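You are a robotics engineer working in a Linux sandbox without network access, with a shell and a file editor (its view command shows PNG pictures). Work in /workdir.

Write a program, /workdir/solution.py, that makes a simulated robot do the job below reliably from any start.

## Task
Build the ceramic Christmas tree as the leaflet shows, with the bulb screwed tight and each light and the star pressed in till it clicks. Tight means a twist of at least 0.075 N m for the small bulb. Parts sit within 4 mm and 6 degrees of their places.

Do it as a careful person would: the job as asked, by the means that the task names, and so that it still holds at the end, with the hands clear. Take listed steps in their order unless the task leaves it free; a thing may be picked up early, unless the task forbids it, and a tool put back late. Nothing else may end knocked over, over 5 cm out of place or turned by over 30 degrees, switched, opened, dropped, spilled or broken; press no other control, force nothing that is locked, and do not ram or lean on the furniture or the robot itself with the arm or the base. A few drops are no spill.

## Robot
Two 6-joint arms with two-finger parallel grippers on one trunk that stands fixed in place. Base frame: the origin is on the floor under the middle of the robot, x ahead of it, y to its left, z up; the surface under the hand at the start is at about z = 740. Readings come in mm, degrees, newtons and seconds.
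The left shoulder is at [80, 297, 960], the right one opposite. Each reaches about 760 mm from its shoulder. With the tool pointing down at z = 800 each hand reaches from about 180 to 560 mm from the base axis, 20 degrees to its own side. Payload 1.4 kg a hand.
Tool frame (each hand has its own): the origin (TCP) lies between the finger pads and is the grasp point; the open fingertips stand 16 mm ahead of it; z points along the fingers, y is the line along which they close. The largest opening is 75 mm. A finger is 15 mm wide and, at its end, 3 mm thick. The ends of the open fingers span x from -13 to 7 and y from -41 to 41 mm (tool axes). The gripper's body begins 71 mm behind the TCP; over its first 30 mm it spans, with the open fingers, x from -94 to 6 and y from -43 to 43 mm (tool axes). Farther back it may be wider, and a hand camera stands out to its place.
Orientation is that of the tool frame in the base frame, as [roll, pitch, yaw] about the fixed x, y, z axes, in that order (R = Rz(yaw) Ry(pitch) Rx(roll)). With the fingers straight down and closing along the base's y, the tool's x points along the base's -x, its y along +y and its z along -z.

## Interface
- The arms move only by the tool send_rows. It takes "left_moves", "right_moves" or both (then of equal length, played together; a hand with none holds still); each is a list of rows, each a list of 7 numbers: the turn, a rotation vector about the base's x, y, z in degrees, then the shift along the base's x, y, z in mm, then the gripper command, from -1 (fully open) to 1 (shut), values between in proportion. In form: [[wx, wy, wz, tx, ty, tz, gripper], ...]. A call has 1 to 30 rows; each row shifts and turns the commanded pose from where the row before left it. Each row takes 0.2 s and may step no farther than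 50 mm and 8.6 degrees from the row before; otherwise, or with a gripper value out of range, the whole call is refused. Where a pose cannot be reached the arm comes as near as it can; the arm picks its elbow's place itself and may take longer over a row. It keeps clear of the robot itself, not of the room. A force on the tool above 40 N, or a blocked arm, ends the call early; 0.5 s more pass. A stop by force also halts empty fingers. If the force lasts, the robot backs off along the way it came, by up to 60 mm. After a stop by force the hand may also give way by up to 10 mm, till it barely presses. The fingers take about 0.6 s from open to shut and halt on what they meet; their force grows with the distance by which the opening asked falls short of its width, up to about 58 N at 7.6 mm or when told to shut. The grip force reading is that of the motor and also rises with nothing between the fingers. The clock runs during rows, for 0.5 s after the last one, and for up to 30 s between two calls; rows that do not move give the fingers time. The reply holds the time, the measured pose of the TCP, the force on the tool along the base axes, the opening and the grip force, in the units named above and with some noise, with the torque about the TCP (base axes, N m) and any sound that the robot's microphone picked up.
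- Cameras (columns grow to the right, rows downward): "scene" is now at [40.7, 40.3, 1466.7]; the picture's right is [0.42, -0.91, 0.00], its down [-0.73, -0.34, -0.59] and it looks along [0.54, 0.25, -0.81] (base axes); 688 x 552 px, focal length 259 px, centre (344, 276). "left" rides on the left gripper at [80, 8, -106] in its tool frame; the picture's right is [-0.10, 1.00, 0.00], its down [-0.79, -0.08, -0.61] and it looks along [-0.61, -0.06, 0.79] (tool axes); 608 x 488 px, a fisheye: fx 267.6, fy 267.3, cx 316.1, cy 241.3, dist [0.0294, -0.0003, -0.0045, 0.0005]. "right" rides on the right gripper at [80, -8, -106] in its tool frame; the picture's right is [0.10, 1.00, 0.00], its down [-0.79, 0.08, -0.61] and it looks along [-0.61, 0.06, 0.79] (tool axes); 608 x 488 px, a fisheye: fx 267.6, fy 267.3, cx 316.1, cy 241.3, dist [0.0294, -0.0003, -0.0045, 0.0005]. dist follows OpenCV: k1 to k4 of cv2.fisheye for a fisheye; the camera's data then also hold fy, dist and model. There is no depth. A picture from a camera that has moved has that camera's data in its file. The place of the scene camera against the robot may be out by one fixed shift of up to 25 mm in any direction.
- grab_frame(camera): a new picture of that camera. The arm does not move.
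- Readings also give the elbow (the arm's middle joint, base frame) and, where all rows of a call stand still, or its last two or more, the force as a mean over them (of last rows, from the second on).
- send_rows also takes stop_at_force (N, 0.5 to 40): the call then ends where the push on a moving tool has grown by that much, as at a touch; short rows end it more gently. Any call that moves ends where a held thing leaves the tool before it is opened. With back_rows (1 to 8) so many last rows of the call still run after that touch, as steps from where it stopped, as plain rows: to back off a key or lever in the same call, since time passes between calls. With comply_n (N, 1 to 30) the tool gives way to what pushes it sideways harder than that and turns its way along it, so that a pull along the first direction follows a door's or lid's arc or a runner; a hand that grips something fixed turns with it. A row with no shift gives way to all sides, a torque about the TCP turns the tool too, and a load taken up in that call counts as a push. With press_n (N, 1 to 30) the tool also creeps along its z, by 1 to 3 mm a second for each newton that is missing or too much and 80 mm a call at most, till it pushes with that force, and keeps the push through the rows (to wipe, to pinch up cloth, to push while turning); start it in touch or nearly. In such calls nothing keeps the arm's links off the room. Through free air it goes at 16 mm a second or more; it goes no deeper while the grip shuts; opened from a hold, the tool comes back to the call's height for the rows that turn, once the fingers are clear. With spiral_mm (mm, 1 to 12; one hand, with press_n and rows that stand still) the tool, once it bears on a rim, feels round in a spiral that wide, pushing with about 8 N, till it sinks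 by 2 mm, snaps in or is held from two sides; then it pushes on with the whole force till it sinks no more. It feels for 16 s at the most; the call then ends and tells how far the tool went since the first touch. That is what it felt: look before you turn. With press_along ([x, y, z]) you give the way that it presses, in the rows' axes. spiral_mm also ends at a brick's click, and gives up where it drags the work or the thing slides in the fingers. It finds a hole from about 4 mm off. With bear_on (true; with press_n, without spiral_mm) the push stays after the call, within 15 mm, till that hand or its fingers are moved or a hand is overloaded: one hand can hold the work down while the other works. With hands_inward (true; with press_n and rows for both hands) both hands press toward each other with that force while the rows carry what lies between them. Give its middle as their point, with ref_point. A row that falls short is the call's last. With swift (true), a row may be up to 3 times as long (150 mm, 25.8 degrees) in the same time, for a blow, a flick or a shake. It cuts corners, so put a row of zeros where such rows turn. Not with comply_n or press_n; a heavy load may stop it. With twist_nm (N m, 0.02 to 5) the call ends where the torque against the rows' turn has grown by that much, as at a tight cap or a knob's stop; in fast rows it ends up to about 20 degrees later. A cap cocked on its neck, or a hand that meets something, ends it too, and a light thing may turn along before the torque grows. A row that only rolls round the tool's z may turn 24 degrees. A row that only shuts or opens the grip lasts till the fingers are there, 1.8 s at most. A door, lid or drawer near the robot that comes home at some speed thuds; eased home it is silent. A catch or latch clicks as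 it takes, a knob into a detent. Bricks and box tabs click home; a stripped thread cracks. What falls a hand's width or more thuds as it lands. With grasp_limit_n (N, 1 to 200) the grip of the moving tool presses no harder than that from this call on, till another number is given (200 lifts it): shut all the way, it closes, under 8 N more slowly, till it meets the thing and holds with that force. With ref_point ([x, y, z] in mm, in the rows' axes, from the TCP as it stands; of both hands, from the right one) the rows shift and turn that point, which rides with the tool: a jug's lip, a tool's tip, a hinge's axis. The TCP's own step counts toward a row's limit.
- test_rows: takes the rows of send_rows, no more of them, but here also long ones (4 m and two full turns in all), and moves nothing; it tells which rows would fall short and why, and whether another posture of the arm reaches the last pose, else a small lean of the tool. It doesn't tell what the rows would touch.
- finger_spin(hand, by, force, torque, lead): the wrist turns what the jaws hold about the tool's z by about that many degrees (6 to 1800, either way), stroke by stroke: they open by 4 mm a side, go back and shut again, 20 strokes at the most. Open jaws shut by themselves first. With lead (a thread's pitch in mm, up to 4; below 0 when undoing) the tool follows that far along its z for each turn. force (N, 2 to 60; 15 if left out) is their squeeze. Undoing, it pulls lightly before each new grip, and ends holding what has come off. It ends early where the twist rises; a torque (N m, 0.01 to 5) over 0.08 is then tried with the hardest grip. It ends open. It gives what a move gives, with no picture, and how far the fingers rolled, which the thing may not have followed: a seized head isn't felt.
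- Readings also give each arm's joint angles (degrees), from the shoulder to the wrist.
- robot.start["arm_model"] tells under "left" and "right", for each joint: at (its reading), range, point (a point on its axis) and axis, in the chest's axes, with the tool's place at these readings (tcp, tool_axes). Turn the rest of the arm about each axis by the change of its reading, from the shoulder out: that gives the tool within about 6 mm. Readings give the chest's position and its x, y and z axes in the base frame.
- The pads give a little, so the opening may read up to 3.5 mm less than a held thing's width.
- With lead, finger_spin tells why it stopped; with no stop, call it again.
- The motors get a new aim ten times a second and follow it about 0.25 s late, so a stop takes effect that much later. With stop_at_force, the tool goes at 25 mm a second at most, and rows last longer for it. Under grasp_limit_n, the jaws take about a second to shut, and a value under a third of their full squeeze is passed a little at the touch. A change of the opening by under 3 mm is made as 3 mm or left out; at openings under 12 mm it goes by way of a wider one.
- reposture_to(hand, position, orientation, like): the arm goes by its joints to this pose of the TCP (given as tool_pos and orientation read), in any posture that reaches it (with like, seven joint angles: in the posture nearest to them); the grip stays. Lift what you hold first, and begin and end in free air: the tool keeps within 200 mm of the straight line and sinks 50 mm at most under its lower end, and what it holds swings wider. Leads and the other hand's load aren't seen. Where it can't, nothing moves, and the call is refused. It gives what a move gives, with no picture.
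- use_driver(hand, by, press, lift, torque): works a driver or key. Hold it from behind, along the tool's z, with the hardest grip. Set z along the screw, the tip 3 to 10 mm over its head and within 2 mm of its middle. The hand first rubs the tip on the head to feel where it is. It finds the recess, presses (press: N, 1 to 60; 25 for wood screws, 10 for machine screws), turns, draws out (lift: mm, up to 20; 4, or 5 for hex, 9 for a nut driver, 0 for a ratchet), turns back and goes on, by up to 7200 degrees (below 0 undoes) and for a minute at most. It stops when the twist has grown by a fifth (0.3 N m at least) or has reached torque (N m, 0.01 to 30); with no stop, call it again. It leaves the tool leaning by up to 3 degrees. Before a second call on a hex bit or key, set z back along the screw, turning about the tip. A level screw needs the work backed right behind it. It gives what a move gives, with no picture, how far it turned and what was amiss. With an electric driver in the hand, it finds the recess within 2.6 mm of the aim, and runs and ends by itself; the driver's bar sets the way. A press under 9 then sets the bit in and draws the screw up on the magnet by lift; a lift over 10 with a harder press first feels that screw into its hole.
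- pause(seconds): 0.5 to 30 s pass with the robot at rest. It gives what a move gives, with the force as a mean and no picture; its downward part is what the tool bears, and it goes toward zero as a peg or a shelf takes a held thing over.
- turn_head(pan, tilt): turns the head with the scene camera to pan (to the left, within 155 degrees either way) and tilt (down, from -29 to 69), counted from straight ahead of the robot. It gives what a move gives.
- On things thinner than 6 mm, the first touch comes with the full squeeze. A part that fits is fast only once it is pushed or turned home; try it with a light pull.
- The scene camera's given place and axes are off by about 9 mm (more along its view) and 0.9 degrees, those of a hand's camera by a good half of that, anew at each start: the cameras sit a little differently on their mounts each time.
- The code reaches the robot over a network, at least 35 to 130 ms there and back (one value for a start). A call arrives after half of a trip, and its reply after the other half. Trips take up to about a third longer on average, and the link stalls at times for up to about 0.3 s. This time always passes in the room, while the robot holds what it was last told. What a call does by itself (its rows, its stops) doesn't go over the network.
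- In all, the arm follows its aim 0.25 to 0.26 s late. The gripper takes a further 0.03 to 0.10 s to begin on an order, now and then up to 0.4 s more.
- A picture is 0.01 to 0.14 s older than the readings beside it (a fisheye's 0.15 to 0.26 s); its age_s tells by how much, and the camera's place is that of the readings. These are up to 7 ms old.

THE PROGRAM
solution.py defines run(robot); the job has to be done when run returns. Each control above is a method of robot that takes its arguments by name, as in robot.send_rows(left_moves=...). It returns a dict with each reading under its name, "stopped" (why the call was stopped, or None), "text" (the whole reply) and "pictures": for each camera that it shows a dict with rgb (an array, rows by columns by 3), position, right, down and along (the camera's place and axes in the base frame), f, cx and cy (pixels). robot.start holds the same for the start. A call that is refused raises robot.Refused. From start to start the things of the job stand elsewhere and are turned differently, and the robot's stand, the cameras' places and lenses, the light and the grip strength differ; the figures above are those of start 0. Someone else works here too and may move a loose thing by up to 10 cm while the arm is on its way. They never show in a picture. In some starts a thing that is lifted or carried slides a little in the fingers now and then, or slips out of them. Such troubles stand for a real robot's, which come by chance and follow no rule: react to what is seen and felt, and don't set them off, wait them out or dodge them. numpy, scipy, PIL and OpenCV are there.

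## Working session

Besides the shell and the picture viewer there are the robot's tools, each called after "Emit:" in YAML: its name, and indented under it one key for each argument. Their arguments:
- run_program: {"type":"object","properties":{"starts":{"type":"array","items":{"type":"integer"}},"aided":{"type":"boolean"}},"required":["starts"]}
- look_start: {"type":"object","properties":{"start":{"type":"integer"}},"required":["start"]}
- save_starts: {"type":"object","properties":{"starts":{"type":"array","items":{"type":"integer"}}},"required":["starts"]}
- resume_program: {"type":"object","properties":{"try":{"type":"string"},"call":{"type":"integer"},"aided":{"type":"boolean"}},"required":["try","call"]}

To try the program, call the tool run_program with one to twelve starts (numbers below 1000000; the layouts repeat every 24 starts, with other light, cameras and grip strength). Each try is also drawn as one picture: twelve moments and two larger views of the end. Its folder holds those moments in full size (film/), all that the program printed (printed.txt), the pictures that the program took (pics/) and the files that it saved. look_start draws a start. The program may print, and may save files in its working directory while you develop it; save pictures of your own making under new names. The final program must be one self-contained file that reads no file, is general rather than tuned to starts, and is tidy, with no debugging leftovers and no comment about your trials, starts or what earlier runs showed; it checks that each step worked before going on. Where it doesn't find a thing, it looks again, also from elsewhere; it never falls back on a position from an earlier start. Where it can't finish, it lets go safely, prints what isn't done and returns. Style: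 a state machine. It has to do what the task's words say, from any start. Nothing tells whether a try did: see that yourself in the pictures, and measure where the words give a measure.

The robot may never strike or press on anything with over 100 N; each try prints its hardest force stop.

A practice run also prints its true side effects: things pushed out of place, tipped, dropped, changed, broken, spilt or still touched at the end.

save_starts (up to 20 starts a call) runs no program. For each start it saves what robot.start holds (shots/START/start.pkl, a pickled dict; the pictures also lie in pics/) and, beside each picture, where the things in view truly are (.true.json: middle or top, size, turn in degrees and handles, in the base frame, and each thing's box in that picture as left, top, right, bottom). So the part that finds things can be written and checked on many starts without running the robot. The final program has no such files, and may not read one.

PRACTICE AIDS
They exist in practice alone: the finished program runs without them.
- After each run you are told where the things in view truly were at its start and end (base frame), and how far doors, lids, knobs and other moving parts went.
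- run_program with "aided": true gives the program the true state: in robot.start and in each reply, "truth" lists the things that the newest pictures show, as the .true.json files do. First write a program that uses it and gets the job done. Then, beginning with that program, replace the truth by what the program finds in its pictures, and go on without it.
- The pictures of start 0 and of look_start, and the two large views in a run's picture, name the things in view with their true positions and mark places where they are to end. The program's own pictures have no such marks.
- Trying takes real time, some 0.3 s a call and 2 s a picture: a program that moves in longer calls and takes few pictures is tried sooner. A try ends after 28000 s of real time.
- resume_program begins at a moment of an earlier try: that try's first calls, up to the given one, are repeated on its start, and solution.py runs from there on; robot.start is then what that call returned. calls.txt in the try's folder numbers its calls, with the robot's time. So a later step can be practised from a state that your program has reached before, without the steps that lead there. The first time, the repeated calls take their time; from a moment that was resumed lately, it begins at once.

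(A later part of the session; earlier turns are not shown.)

```bash
cd /workdir; ls; ls dev dev/src dev/ex; wc -l dev/src/*
```

```text
__pycache__
dev
pics
runs
shots
solution.py
start0
dev:
aims.py
build.sh
cal015.pkl
cal6.py
calib1.py
calib2.py
calib3.py
calib4.py
calib5.py
cam.py
drawlib.py
ex
exlib.py
kin.py
lib.py
mont.py
src
t1.py
truecam.py
vis.py
x.sh
xhead.py
xlib.py

dev/ex:
e1.py
e10.py
e11.py
e12.py
e13.py
e14.py
e15.py
e16.py
e17.py
e2.py
e3.py
e4.py
e5.py
e6.py
e7.py
e8.py
e9.py

dev/src:
10_geometry.py
20_arm.py
25_view.py
27_outline.py
30_rig.py
40_calibrate.py
   78 dev/src/10_geometry.py
  117 dev/src/20_arm.py
  108 dev/src/25_view.py
   85 dev/src/27_outline.py
  103 dev/src/30_rig.py
  113 dev/src/40_calibrate.py
  604 total
```

```bash
cd /workdir/dev; cat src/10_geometry.py src/20_arm.py src/25_view.py
```

```text
import cv2
import numpy as np
from scipy.spatial.transform import Rotation

# ---------------------------------------------------------------- geometry

UP = np.array([0.0, 0.0, 1.0])
TABLE = 740.0


def turn(vector):
    """Rotation matrix of a rotation vector in degrees."""
    return cv2.Rodrigues(np.radians(np.asarray(vector, float)))[0]


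def turn_of(matrix):
    """Rotation vector, in degrees, of a rotation matrix."""
    return Rotation.from_matrix(matrix).as_rotvec(degrees=True)


def unit(v):
    v = np.asarray(v, float)
    return v / np.linalg.norm(v, axis=-1, keepdims=True)


def cross(a, b):
    return np.array([a[1] * b[2] - a[2] * b[1], a[2] * b[0] - a[0] * b[2], a[0] * b[1] - a[1] * b[0]])


def heading(degrees):
    return np.array([np.cos(np.radians(degrees)), np.sin(np.radians(degrees)), 0.0])


def bearing(v):
    return float(np.degrees(np.arctan2(v[1], v[0])))


def wrap(angle, period=360.0):
    return (angle + period / 2) % period - period / 2


def angle_between(a, b):
    return float(np.degrees(np.arccos(np.clip(unit(a) @ unit(b), -1, 1))))


def frame_along(axis):
    """Some rotation whose z is the given axis."""
    axis = unit(axis)
    x = unit(cross(np.eye(3)[np.argmin(np.abs(axis))], axis))
    return np.array([x, cross(axis, x), axis]).T


def attitude(yaw, pitch=0.0, roll=0.0):
    """Tool rotation: fingers down, leaned toward the heading yaw by pitch, the camera trailing."""
    return turn([0, 0, yaw]) @ turn([0, -pitch, 0]) @ turn([roll, 0, 0]) @ np.diag([-1.0, 1.0, -1.0])


def least_squares(residual, x, step, rounds=12):
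    """Levenberg-Marquardt with forward differences of the given steps."""
    x, step = np.array(x, float), np.array(step, float)
    r, damping = residual(x), 1e-3
    for _ in range(rounds):
        jac = np.array([residual(x + e) - r for e in np.diag(step)]).T
        normal, gradient = jac.T @ jac, jac.T @ r
        for _ in range(6):
            move = -np.linalg.solve(normal + np.diag(damping * np.diag(normal) + 1e-9), gradient)
            trial = residual(x + move * step)
            if trial @ trial < r @ r:
                damping /= 5
                break
            damping *= 10
        else:
            break
        x, r = x + move * step, trial
        if np.abs(move).max() < 0.2:
            break
    return x, r


# ---------------------------------------------------------------- arms

JOINTS = [0, 1, 3, 4, 5, 6]
DEAD_BAND = np.array([0.05, 0.2, 0.1, 0.4, 0.45, 0.45])
PLAY = np.array([0.07, 0.0, 0.0, 0.03, 0.09, 0.08])
SAG = np.array([0.0, 0.045, 0.0, 0.42, 1.1, 0.0])
# Calibration: joint offsets, camera shift and turn on its mount, shift and lean of the arm's foot.
SPREAD = np.array([2.5, 2.5, 2.5, 2.5, 2.5, 2.5, 6, 6, 6, 1.5, 1.5, 1.5, 10, 10, 5, 1, 1])


class Arm:
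    """Kinematics of one arm, both as its motors read it and as it truly stands."""

    def __init__(self, name, start):
        self.name, self.side = name, 1 if name == "left" else -1
        model, chest = start["arm_model"][name], np.array(start["chest position"], float)
        self.home = np.array(model["at"], float)[JOINTS]
        self.limits = np.array(model["range"], float)[JOINTS]
        self.points = np.array(model["point"], float)[JOINTS] + chest
        self.axes = unit(np.array(model["axis"], float)[JOINTS])
        self.tcp = np.array(model["tcp"], float) + chest
        self.tool = Rotation.from_matrix(np.array(model["tool_axes"]).T).as_matrix()
        self.foot = self.points[0]
        self.calibration, self.gains = np.zeros(17), None
        self.q, self.drift, self.grip = self.home.copy(), np.zeros(6), -1.0
        self.read(start)
        self.aim = self.q.copy()
        position, rotation = self.forward(self.q)
        picture = start["pictures"][name]
        self.lens_at = rotation.T @ (np.array(picture["position"]) - position)
        self.lens_axes = rotation.T @ picture_axes(picture)

    def chain(self, q):
        rotation, shift, points, axes = np.eye(3), np.zeros(3), [], []
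        for point, axis, angle in zip(self.points, self.axes, q - self.home):
            points.append(rotation @ point + shift)
            axes.append(rotation @ axis)
            step = turn(axis * angle)
            shift = shift + rotation @ (point - step @ point)
            rotation = rotation @ step
        return rotation @ self.tcp + shift, rotation @ self.tool, np.array(points), np.array(axes)

    def forward(self, q):
        return self.chain(q)[:2]

    def inverse(self, position, rotation, q):
        """Joint angles near q for a pose as read, and what is left of the error."""
        q, weight = np.array(q, float), np.array([1, 1, 1, 4, 4, 4.0])
        for _ in range(30):
            at, facing, points, axes = self.chain(q)
            miss = cv2.Rodrigues(rotation @ facing.T)[0][:, 0]
            error = np.r_[position - at, np.degrees(miss)] * weight
            if np.abs(error).max() < 0.01:
                break
            jac = np.vstack([np.radians(np.cross(axes, at - points).T), axes.T]) * weight[:, None]
            step = np.linalg.solve(jac.T @ jac + 0.01 * np.eye(6), jac.T @ error)
            q = np.clip(q + step * min(1, 20 / np.abs(step).max()), *self.limits.T)
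        return q, np.linalg.norm(error)

    def read(self, reply):
        self.force = np.array(reply[self.name + "_ft_force"], float)
        self.torque = np.array(reply[self.name + "_wrist_torque"], float)
        self.gap = float(reply[self.name + "_finger_gap"])
        rotation = Rotation.from_euler("xyz", reply[self.name + "_orientation"], degrees=True).as_matrix()
        rough = np.array(reply[self.name + "_joint angles"], float)[JOINTS]
        self.note(self.inverse(np.array(reply[self.name + "_tool_pos"], float), rotation, rough)[0])

    def note(self, q):
        """Take new joint angles, and from their change the side on which each joint's play lies."""
        change = q - self.q
        self.drift = np.clip(self.drift + np.where(np.abs(change) > 0.08, change, 0) / 0.12, -1, 1)
        self.q = q

    def bend(self, q, drift):
        """How far the links lie from the motors under their own weight and by their play."""
        at, facing, points, axes = self.chain(q)
        centres = np.vstack([(points[1:5] + points[2:6]) / 2, at + facing @ [-38, 0, -105]])
        weights = np.array([1.2, 0.9, 0.45, 0.4, 0.7]) * 9.81e-3
        torque = np.zeros(6)
        for i in (1, 3, 4):
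            lever = weights[i - 1:] @ (centres[i - 1:] - points[i])
            torque[i] = axes[i] @ cross(UP, lever)
        return SAG * torque - PLAY * drift

    def true_pose(self, bent, calibration):
        position, rotation = self.forward(bent + calibration[:6])
        lean = turn([calibration[15], calibration[16], 0])
        return self.foot + lean @ (position - self.foot) + calibration[12:15], lean @ rotation

    def pose(self, q=None):
        """True pose of the tool, now or at the given motor angles."""
        drift = self.drift if q is None else 0.0
        q = self.q if q is None else q
        return self.true_pose(q + self.bend(q, drift), self.calibration)

    def mount(self, calibration=None):
        """True place and axes of the camera in the tool frame."""
        c = self.calibration if calibration is None else calibration
        return self.lens_at + c[6:9], turn(c[9:12]) @ self.lens_axes

    def solve(self, position, rotation, seed=None):
        """Motor angles for a true pose, or None where it lies out of reach."""
        c = self.calibration
        lean = turn([c[15], c[16], 0]).T
        position = self.foot + lean @ (np.asarray(position, float) - c[12:15] - self.foot)
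        bent, error = self.inverse(position, lean @ rotation, self.q if seed is None else seed)
        q = bent - c[:6]
        q = q - self.bend(q, 0.0)
        if error > 0.3 or np.any(q < self.limits[:, 0] + 1.5) or np.any(q > self.limits[:, 1] - 1.5):
            return None
        return q


def picture_axes(picture):
    return Rotation.from_matrix(np.array([picture["right"], picture["down"], picture["along"]]).T).as_matrix()



# ---------------------------------------------------------------- pictures

class View:
    """One picture of a hand's fisheye camera, with the pose it was taken from."""

    def __init__(self, picture, arm):
        self.arm = arm
        if arm.gains is None:
            arm.gains = white_balance(picture["rgb"])
        self.rgb = np.asarray(picture["rgb"], np.float32) * arm.gains
        self.focal = np.array([picture["f"], picture["fy"]], float)
        self.centre = np.array([picture["cx"], picture["cy"]], float)
        self.dist = np.array(picture["dist"], float)
        q = arm.inverse(arm.forward(arm.q)[0], picture_axes(picture) @ arm.lens_axes.T, arm.q)[0]
        self.bent = q + arm.bend(q, arm.drift)
        self.place()

    def place(self, calibration=None):
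        """Work out where tool and camera truly stood."""
        calibration = self.arm.calibration if calibration is None else calibration
        self.tool_at, self.tool_axes = self.arm.true_pose(self.bent, calibration)
        at, axes = self.arm.mount(calibration)
        self.at, self.axes = self.tool_at + self.tool_axes @ at, self.tool_axes @ axes

    def stretch(self, angle):
        k, square = self.dist, angle * angle
        return 1 + square * (k[0] + square * (k[1] + square * (k[2] + square * k[3])))

    def project(self, points):
        local = (np.asarray(points, float) - self.at) @ self.axes
        radius = np.hypot(local[..., 0], local[..., 1])
        angle = np.minimum(np.arctan2(radius, local[..., 2]), 1.6)
        scale = angle * self.stretch(angle) / np.maximum(radius, 1e-9)
        return local[..., :2] * scale[..., None] * self.focal + self.centre

    def rays(self, pixels):
        flat = (np.asarray(pixels, float) - self.centre) / self.focal
        radius = np.linalg.norm(flat, axis=-1)
        angle = radius
        for _ in range(5):
            angle = radius / self.stretch(angle)
        scale = np.sin(angle) / np.maximum(radius, 1e-9)
        return np.concatenate([flat * scale[..., None], np.cos(angle)[..., None]], -1) @ self.axes.T

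    def on_level(self, pixels, z):
        rays = self.rays(pixels)
        return self.at + rays * ((z - self.at[2]) / np.minimum(rays[..., 2], -1e-3))[..., None]

    def sample(self, points):
        """Colours seen at an array (rows by columns) of points."""
        pixels = self.project(points).astype(np.float32)
        return cv2.remap(self.rgb, pixels[..., 0], pixels[..., 1], cv2.INTER_LINEAR)

    def plan(self, middle, reach, step):
        """The level through middle as seen from above, and the point under each of its pixels."""
        span = np.arange(-reach, reach + step / 2, step)
        points = np.stack([*np.meshgrid(span, span, indexing="ij"), np.zeros((len(span),) * 2)], -1) + middle
        return self.sample(points), points


def white_balance(rgb):
    """Gains that make the table, which fills most of the picture, a neutral grey."""
    patch = np.asarray(rgb, np.float32)[20:200:3, 120:500:3].reshape(-1, 3)
    level = patch.mean(1)
    grey = patch[(level > 90) & (level < 245) & (np.ptp(patch, axis=1) < 0.3 * level)]
    white = np.median(grey, 0) if len(grey) > 200 else np.ones(3)
    return (white.mean() / white).astype(np.float32)


def disc(radius, step, inner=0.0, sector=None):
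    """Averaging kernel over a disc, a ring or a sixth of a ring."""
    half = int(np.ceil(radius / step))
    x, y = np.mgrid[-half:half + 1, -half:half + 1] * step
    r = np.hypot(x, y)
    weight = np.clip((radius - r) / step + 0.5, 0, 1) * np.clip((r - inner) / step + 0.5 + (inner == 0), 0, 1)
    if sector is not None:
        weight = weight * (np.abs(wrap(np.degrees(np.arctan2(y, x)) - 60 * sector)) <= 30)
    return (weight / weight.sum()).astype(np.float32)


def peaks(score, points, least, apart):
    """Places of a map's local maxima, to a fraction of a pixel, strongest first."""
    top = (score >= cv2.dilate(score, np.ones((apart, apart), np.uint8))) & (score > least)
    top[:1], top[-1:], top[:, :1], top[:, -1:] = False, False, False, False
    found = []
    for i, j in sorted(zip(*np.nonzero(top)), key=lambda ij: -score[ij]):
        place = points[i, j].copy()
        for a, b in ((1, 0), (0, 1)):
            low, mid, high = score[i - a, j - b], score[i, j], score[i + a, j + b]
            place += (points[i + a, j + b] - points[i, j]) * 0.5 * (high - low) / max(2 * mid - low - high, 1e-6)
        found.append(place)
    return np.array(found).reshape(-1, 3)


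def open_sockets(view, middle, reach):
    """Middles of the empty white sockets whose mouths lie about level with middle."""
    step = 0.6
    rgb, points = view.plan(middle, reach, step)
    white = rgb.min(2)
    ring = np.array([cv2.filter2D(white, -1, disc(6.2, step, 4.2, k)) for k in range(6)])
    hole = cv2.filter2D(white, -1, disc(2.6, step))
    rough = (ring.min(0) - hole) / (ring.max(0) + 20)
    fine = (cv2.filter2D(white, -1, disc(6.0, step, 3.4)) - hole) / (ring.max(0) + 20)
    tint = cv2.filter2D(np.ptp(rgb, axis=2), -1, disc(6.0, step)) / (ring.mean(0) + 20)
    likely = cv2.dilate(((rough > 0.2) & (tint < 0.3)).astype(np.uint8), np.ones((3, 3), np.uint8))
    return peaks(np.where(likely > 0, fine, 0).astype(np.float32), points, 0.2, 9)
```

```bash
cd /workdir/dev; cat src/27_outline.py src/30_rig.py src/40_calibrate.py
```

```text
# ---------------------------------------------------------------- outlines

# Round things as convex pieces, each a list of (distance along the axis, radius).
LIGHT = [[(0, 2.0), (0.7, 2.45), (12, 2.45)],
         [(11.5, 5.6), (14, 5.85), (23, 5.85), (26, 5.45), (29, 4.85), (32, 4.15), (35, 3.05), (38, 1.7), (40, 0.5)]]
LIGHT_FOOT = [LIGHT[0], LIGHT[1][:3]]
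SOCKET = [[(-12.6, 7.6), (0, 7.6)]]
SOCKET_HOLE = [[(-0.6, 2.9)]]


def tint(rgb, colour):
    """How much of a colour each pixel holds."""
    red, green, blue = np.moveaxis(rgb, -1, 0)
    if colour == "red":
        return np.maximum(red - np.maximum(green, blue), 0)
    if colour == "yellow":
        return np.maximum(np.minimum(red, green) - blue, 0)
    if colour == "blue":
        return np.maximum(blue - np.maximum(red, green), 0)
    if colour == "green":
        return np.maximum(green - np.maximum(red, blue), 0)
    return rgb.min(-1) * (1 if colour == "white" else -1)


def outline(view, shape, origin, axis):
    """Points on the outline of a round thing in a picture, and the outward direction at each of them."""
    angles = np.arange(32) * np.pi / 16
    ring = np.c_[np.cos(angles), np.sin(angles)] @ frame_along(axis)[:, :2].T
    pieces = []
    for piece in shape:
        points = np.concatenate([origin + s * axis + r * ring for s, r in piece])
        hull = points[cv2.convexHull(view.project(points).astype(np.float32), returnPoints=False)[:, 0]]
        pieces.append((hull, view.project(hull)))
    samples, normals = [], []
    for hull, pixels in pieces:
        sides = np.roll(pixels, -1, 0) - pixels
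        lengths = np.hypot(*sides.T) + 1e-9
        ends = np.cumsum(lengths)
        along = np.linspace(0, ends[-1], int(np.clip(ends[-1] / 1.5, 12, 90)), endpoint=False)
        k = np.searchsorted(ends, along)
        points = hull[k] + (np.roll(hull, -1, 0) - hull)[k] * (1 - (ends[k] - along) / lengths[k])[:, None]
        free = [all(cv2.pointPolygonTest(other.astype(np.float32), tuple(map(float, pixel)), True) < -0.3
                    for _, other in pieces if other is not pixels) for pixel in view.project(points)]
        samples.append(points[free])
        normals.append((sides[k, ::-1] * [1, -1] / lengths[k, None])[free])
    return np.concatenate(samples), np.concatenate(normals)


def fit_edges(view, colour, points, normals, moves, rounds=4):
    """Shift an outline onto the edges of a colour by a blend of moves, each given at its full size.

    Returns the share of each move, the mean strength of the edges and the part of the outline that has one.
    """
    pixels = view.project(points)
    flows = [(view.project(points + move) - view.project(points - move)) / 2 for move in moves]
    flows = np.array([*flows, normals])
    spans = np.linalg.norm(flows, axis=2).max(1)
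    image, best, size = tint(view.rgb, colour), np.zeros(len(flows)), np.ones(len(flows))
    for _ in range(rounds):
        counts = np.clip(np.ceil(size * spans / 1.3), 2, (12, 12, 6)[len(moves) - 1]).astype(int)
        counts[-1] = 1
        smooth = cv2.GaussianBlur(image, (0, 0), np.clip(0.7 * (size * spans / counts).max(), 0.7, 3))
        axes = [np.linspace(-s, s, 2 * n + 1) for s, n in zip(size, counts)]
        grid = best + np.stack(np.meshgrid(*axes), -1).reshape(-1, len(flows))
        at = (pixels + np.tensordot(grid, flows, 1)).astype(np.float32)
        slope = -sum(cv2.remap(cv2.Scharr(smooth, -1, 1 - k, k, scale=1 / 32), at[..., 0], at[..., 1],
                               cv2.INTER_CUBIC) * normals[:, k] for k in range(2))
        score = (slope / np.sqrt(np.abs(slope) + 3)).mean(1)
        best, size, edges = grid[score.argmax()], 0.8 * size / np.maximum(counts, 2), slope[score.argmax()]
    return best[:-1], score.max(), (edges > 2.5).mean()


def sight(view, colour, shape, origin, axis, reach):
    """Find a round thing within reach of origin, across the line of sight. Returns its place and the edges' part."""
    across = frame_along(origin - view.at)[:, :2].T * reach
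    shares, _, part = fit_edges(view, colour, *outline(view, shape, origin, axis), across)
    return origin + shares @ across, part


def crossing(first, a, second, b):
    """Where the bearings of two sighted places cross, at the height that the first view gives."""
    u, v = a - first.at, b - second.at
    return first.at + u * np.linalg.solve(np.array([u[:2], -v[:2]]).T, (second.at - first.at)[:2])[0]


# ---------------------------------------------------------------- motion

class Trouble(Exception):
    """A step went wrong in a way that a new attempt may mend."""


class Rig:
    """Both arms and their cameras, driven in true coordinates."""

    def __init__(self, robot):
        self.robot = robot
        self.left, self.right = Arm("left", robot.start), Arm("right", robot.start)
        self.arms = (self.left, self.right)
        self.reply = robot.start

    def take(self, reply):
        self.reply = reply
        for arm in self.arms:
            arm.read(reply)
        return reply

    def look(self, arm):
        return View(self.robot.grab_frame(camera=arm.name)["pictures"][arm.name], arm)

    def play(self, arm, path, still=2, **options):
        """Lead the arm's aim through joint angles, one row each. Returns why it stopped, or None."""
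        poses = [arm.forward(q) for q in [arm.aim, *path, *[path[-1] if len(path) else arm.aim] * still]]
        rows = [[*map(float, turn_of(b[1] @ a[1].T)), *map(float, b[0] - a[0]), arm.grip]
                for a, b in zip(poses, poses[1:])]
        for first in range(0, len(rows), 30):
            reply = self.take(self.robot.send_rows(**{arm.name + "_moves": rows[first:first + 30]}, **options))
            if reply["stopped"]:
                arm.aim = arm.q.copy()
                return reply["stopped"]
        if len(path):
            arm.aim = np.array(path[-1])
        return None

    def steps(self, arm, a, b, speed):
        """Joint angles from a to b, in steps of at most speed mm."""
        count = 1
        while True:
            path = [a + (b - a) * k / count for k in range(count + 1)]
            poses = [arm.forward(q) for q in path]
            worst = max(max(np.linalg.norm(u[0] - v[0]) / speed,
                            np.linalg.norm(turn_of(u[1] @ v[1].T)) / min(8.0, speed / 3))
                        for u, v in zip(poses, poses[1:]))
            if worst <= 1:
                return path[1:]
            count = max(count + 1, int(count * worst))

    def follow(self, arm, angles, speed=35.0, **options):
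        """Bring the motors through the given angles, aiming past each by the joints' dead band."""
        path, last, aim = [], arm.q, arm.aim
        for q in angles:
            goal = q + DEAD_BAND * np.clip((q - last) / DEAD_BAND, -1, 1)
            path += self.steps(arm, aim, goal, speed)
            last, aim = q, goal
        return self.play(arm, path, **options)

    def line(self, arm, position, rotation, q=None):
        """Motor angles along the straight way to a true pose, or None."""
        q = arm.q if q is None else q
        start, facing = arm.pose(q)
        swing = turn_of(rotation @ facing.T)
        count = int(1 + max(np.linalg.norm(position - start) / 25, np.linalg.norm(swing) / 6))
        angles = []
        for k in np.arange(1, count + 1) / count:
            q = arm.solve(start + (position - start) * k, turn(swing * k) @ facing, q)
            if q is None:
                return None
            angles.append(q)
        return angles

    def move(self, arm, position, rotation, speed=30.0, **options):
        angles = self.line(arm, np.asarray(position, float), rotation)
        if angles is None:
            raise Trouble("out of reach")
        return self.follow(arm, angles, speed, **options)

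    def nudge(self, arm, shift, point=(0, 0, 0), **options):
        """Shift a point of the tool by a few millimetres with the three big joints alone."""
        at, facing, points, axes = arm.chain(arm.q)
        jac = np.radians(np.cross(axes, at + facing @ point - points).T)
        step = np.r_[np.linalg.solve(jac[:, :3], shift), 0, 0, 0]
        return self.play(arm, self.steps(arm, arm.aim, arm.aim + step, 10.0), **options)

    def settle(self, arm, goal, point=(0, 0, 0), within=0.6, rounds=6):
        """Bring a point of the tool exactly to a goal."""
        for _ in range(rounds):
            position, rotation = arm.pose()
            miss = goal - position - rotation @ point
            if np.linalg.norm(miss) < within:
                break
            self.nudge(arm, 0.8 * miss, point, still=1)

    def jaws(self, arm, gap, force=200.0, still=3):
        """Open or shut the fingers to a gap, pressing no harder than force."""
        arm.grip = float(np.clip(1 - gap / 37.5, -1, 1))
        self.play(arm, [], still=still, grasp_limit_n=force)
        return arm.gap


# ---------------------------------------------------------------- calibration

BOARD_TOP = 758.4
BOARD_HOLES = np.array([(40.0 * i, -34.0 * j, 0.0) for i in range(3) for j in range(6 - i)])
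BOARD_MIDDLE = np.array([45.0, -70.0, 0.0])
FINGERTIPS = np.array([[5.5, -39.0, 16.0], [5.5, 39.0, 16.0]])


def on_board(board, points):
    """Points given from the board's first hole, in the base frame. A board is x, y and its turn."""
    return np.asarray(points, float) @ turn([0, 0, board[2]]).T + [board[0], board[1], BOARD_TOP]


def dark_holes(view, middle, reach):
    """Middles of the small dark holes in wood, level with the board's top."""
    rgb, points = view.plan(np.r_[middle[:2], BOARD_TOP], reach, 1.0)
    ring = np.array([cv2.filter2D(rgb, -1, disc(8.0, 1.0, 5.0, k)) for k in range(6)]) + 1
    red, green, blue = np.moveaxis(ring, -1, 0)
    wood = ((red > 1.4 * blue) & (red < 3.6 * blue) & (red > 1.08 * green) & (red < 1.7 * green)).all(0)
    wood &= red.min(0) > 0.72 * red.max(0)
    score = 1 - cv2.filter2D(rgb[..., 0], -1, disc(2.8, 1.0)) / red.mean(0)
    return peaks(np.where(cv2.dilate(wood.astype(np.uint8), np.ones((3, 3))) > 0, score, 0), points, 0.22, 11)


def match_board(holes):
    """Which of the board's holes these are: their places, their numbers and the board. Or None."""
    best, flat = None, holes[:, :2] @ [1, 1j]
    grid = BOARD_HOLES[:, :2] @ [1, 1j]
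    for a in flat:
        for b in flat:
            scale = (b - a) / (grid[2] - grid[0])
            if not 0.82 < abs(scale) < 1.2 or abs(np.angle(scale, deg=True)) > 60:
                continue
            for origin in grid[[0, 1, 6, 7, 11]]:
                local = (flat - a) / scale + origin
                for limit in (11, 7, 3):
                    distance = np.abs(local[:, None] - grid)
                    number, near = distance.argmin(1), distance.min(1) < limit
                    if near.sum() < 10:
                        break
                    terms = np.c_[flat.real, flat.imag, np.ones(len(flat))]
                    local = terms @ np.linalg.lstsq(terms[near], grid[number[near]], rcond=None)[0]
                else:
                    if best is None or near.sum() > best[0].sum():
                        best = near, number
    if best is None:
        return None
    near, number = best
    seen, known = flat[near], grid[number[near]]
    angle = np.angle(np.sum((seen - seen.mean()) * np.conj(known - known.mean())))
    origin = seen.mean() - known.mean() * np.exp(1j * angle)
    return holes[near], number[near], np.array([origin.real, origin.imag, np.degrees(angle)])


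def fingertips(views):
    """Pixels of the two open fingers' ends: what stays dark in all the views. Or None."""
    top, left = 160, 200
    bright = np.sort([view.rgb.max(2)[top:300, left:440] for view in views], 0)[-2]
    bright = cv2.resize(bright, None, fx=4, fy=4, interpolation=cv2.INTER_CUBIC)
    dark = bright < (np.percentile(bright, 5) + np.median(bright)) / 2
    _, labels, stats, _ = cv2.connectedComponentsWithStats(dark.astype(np.uint8))
    tips = []
    for label in 1 + np.argsort(-stats[1:, cv2.CC_STAT_AREA])[:2]:
        rows, columns = np.nonzero(labels[:stats[label, cv2.CC_STAT_TOP] + 8] == label)
        tips.append([(columns.mean() - 1.5) / 4 + left, (rows.mean() - 1.5) / 4 + top])
    tips = np.array(sorted(tips))
    return tips if len(tips) == 2 and 115 < tips[1, 0] - tips[0, 0] < 175 else None


def adjust(arms, sightings, tips, board):
    """Fit the board and the arms' calibrations to the holes and fingertips seen. Returns the board."""
    def residual(x):
        calibrations = {arm: x[3 + 17 * k:20 + 17 * k] for k, arm in enumerate(arms)}
        parts = [c / SPREAD for c in calibrations.values()]
        for view, pixels, numbers in sightings:
            view.place(calibrations[view.arm])
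            parts.append((view.project(on_board(x[:3], BOARD_HOLES[numbers])) - pixels).ravel())
        for view, pixels in tips:
            view.place(calibrations[view.arm])
            parts.append(2 * (view.project(view.tool_at + FINGERTIPS @ view.tool_axes.T) - pixels).ravel())
        return np.concatenate(parts)

    x = np.concatenate([board, *[arm.calibration for arm in arms]])
    step = np.concatenate([[0.1, 0.1, 0.03], *[SPREAD / 100] * len(arms)])
    for tolerance in (100, 20, 5, 2, 1, 1, 1):
        r = residual(x)
        jac = np.array([residual(x + e) - r for e in np.diag(step)]).T
        weight = 1 / (1 + (r / tolerance) ** 2)
        weight[:17 * len(arms)] = 1
        x = x - step * np.linalg.solve((jac.T * weight) @ jac, (jac.T * weight) @ r)
    for k, arm in enumerate(arms):
        arm.calibration = x[3 + 17 * k:20 + 17 * k]
    return x[:3], residual(x)[17 * len(arms):]


def viewpoints(arm, target, count):
    """Motor angles, as unlike each other as may be, from which the camera sees the target."""
    random, found = np.random.default_rng(0), []
    for _ in range(250):
        yaw = bearing(target - arm.foot) + random.uniform(-85, 85)
        rotation = attitude(yaw, random.uniform(-15, 50), random.uniform(-25, 25))
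        camera = target - unit(rotation @ [-0.22, 0, 1]) * random.uniform(200, 300)
        position = camera - rotation @ arm.mount()[0]
        if min(position[2], camera[2]) > 885 and position[0] < 560:
            q = arm.solve(position, rotation, arm.home)
            if q is not None and q[3] > -50:
                found.append(q)
    chosen = found[:1]
    while len(chosen) < min(count, len(found)):
        chosen.append(max(found, key=lambda q: min(np.linalg.norm((q - c) * [2, 1, 1, 1, 1, 0.5]) for c in chosen)))
    return sorted(chosen, key=lambda q: q[0])
```

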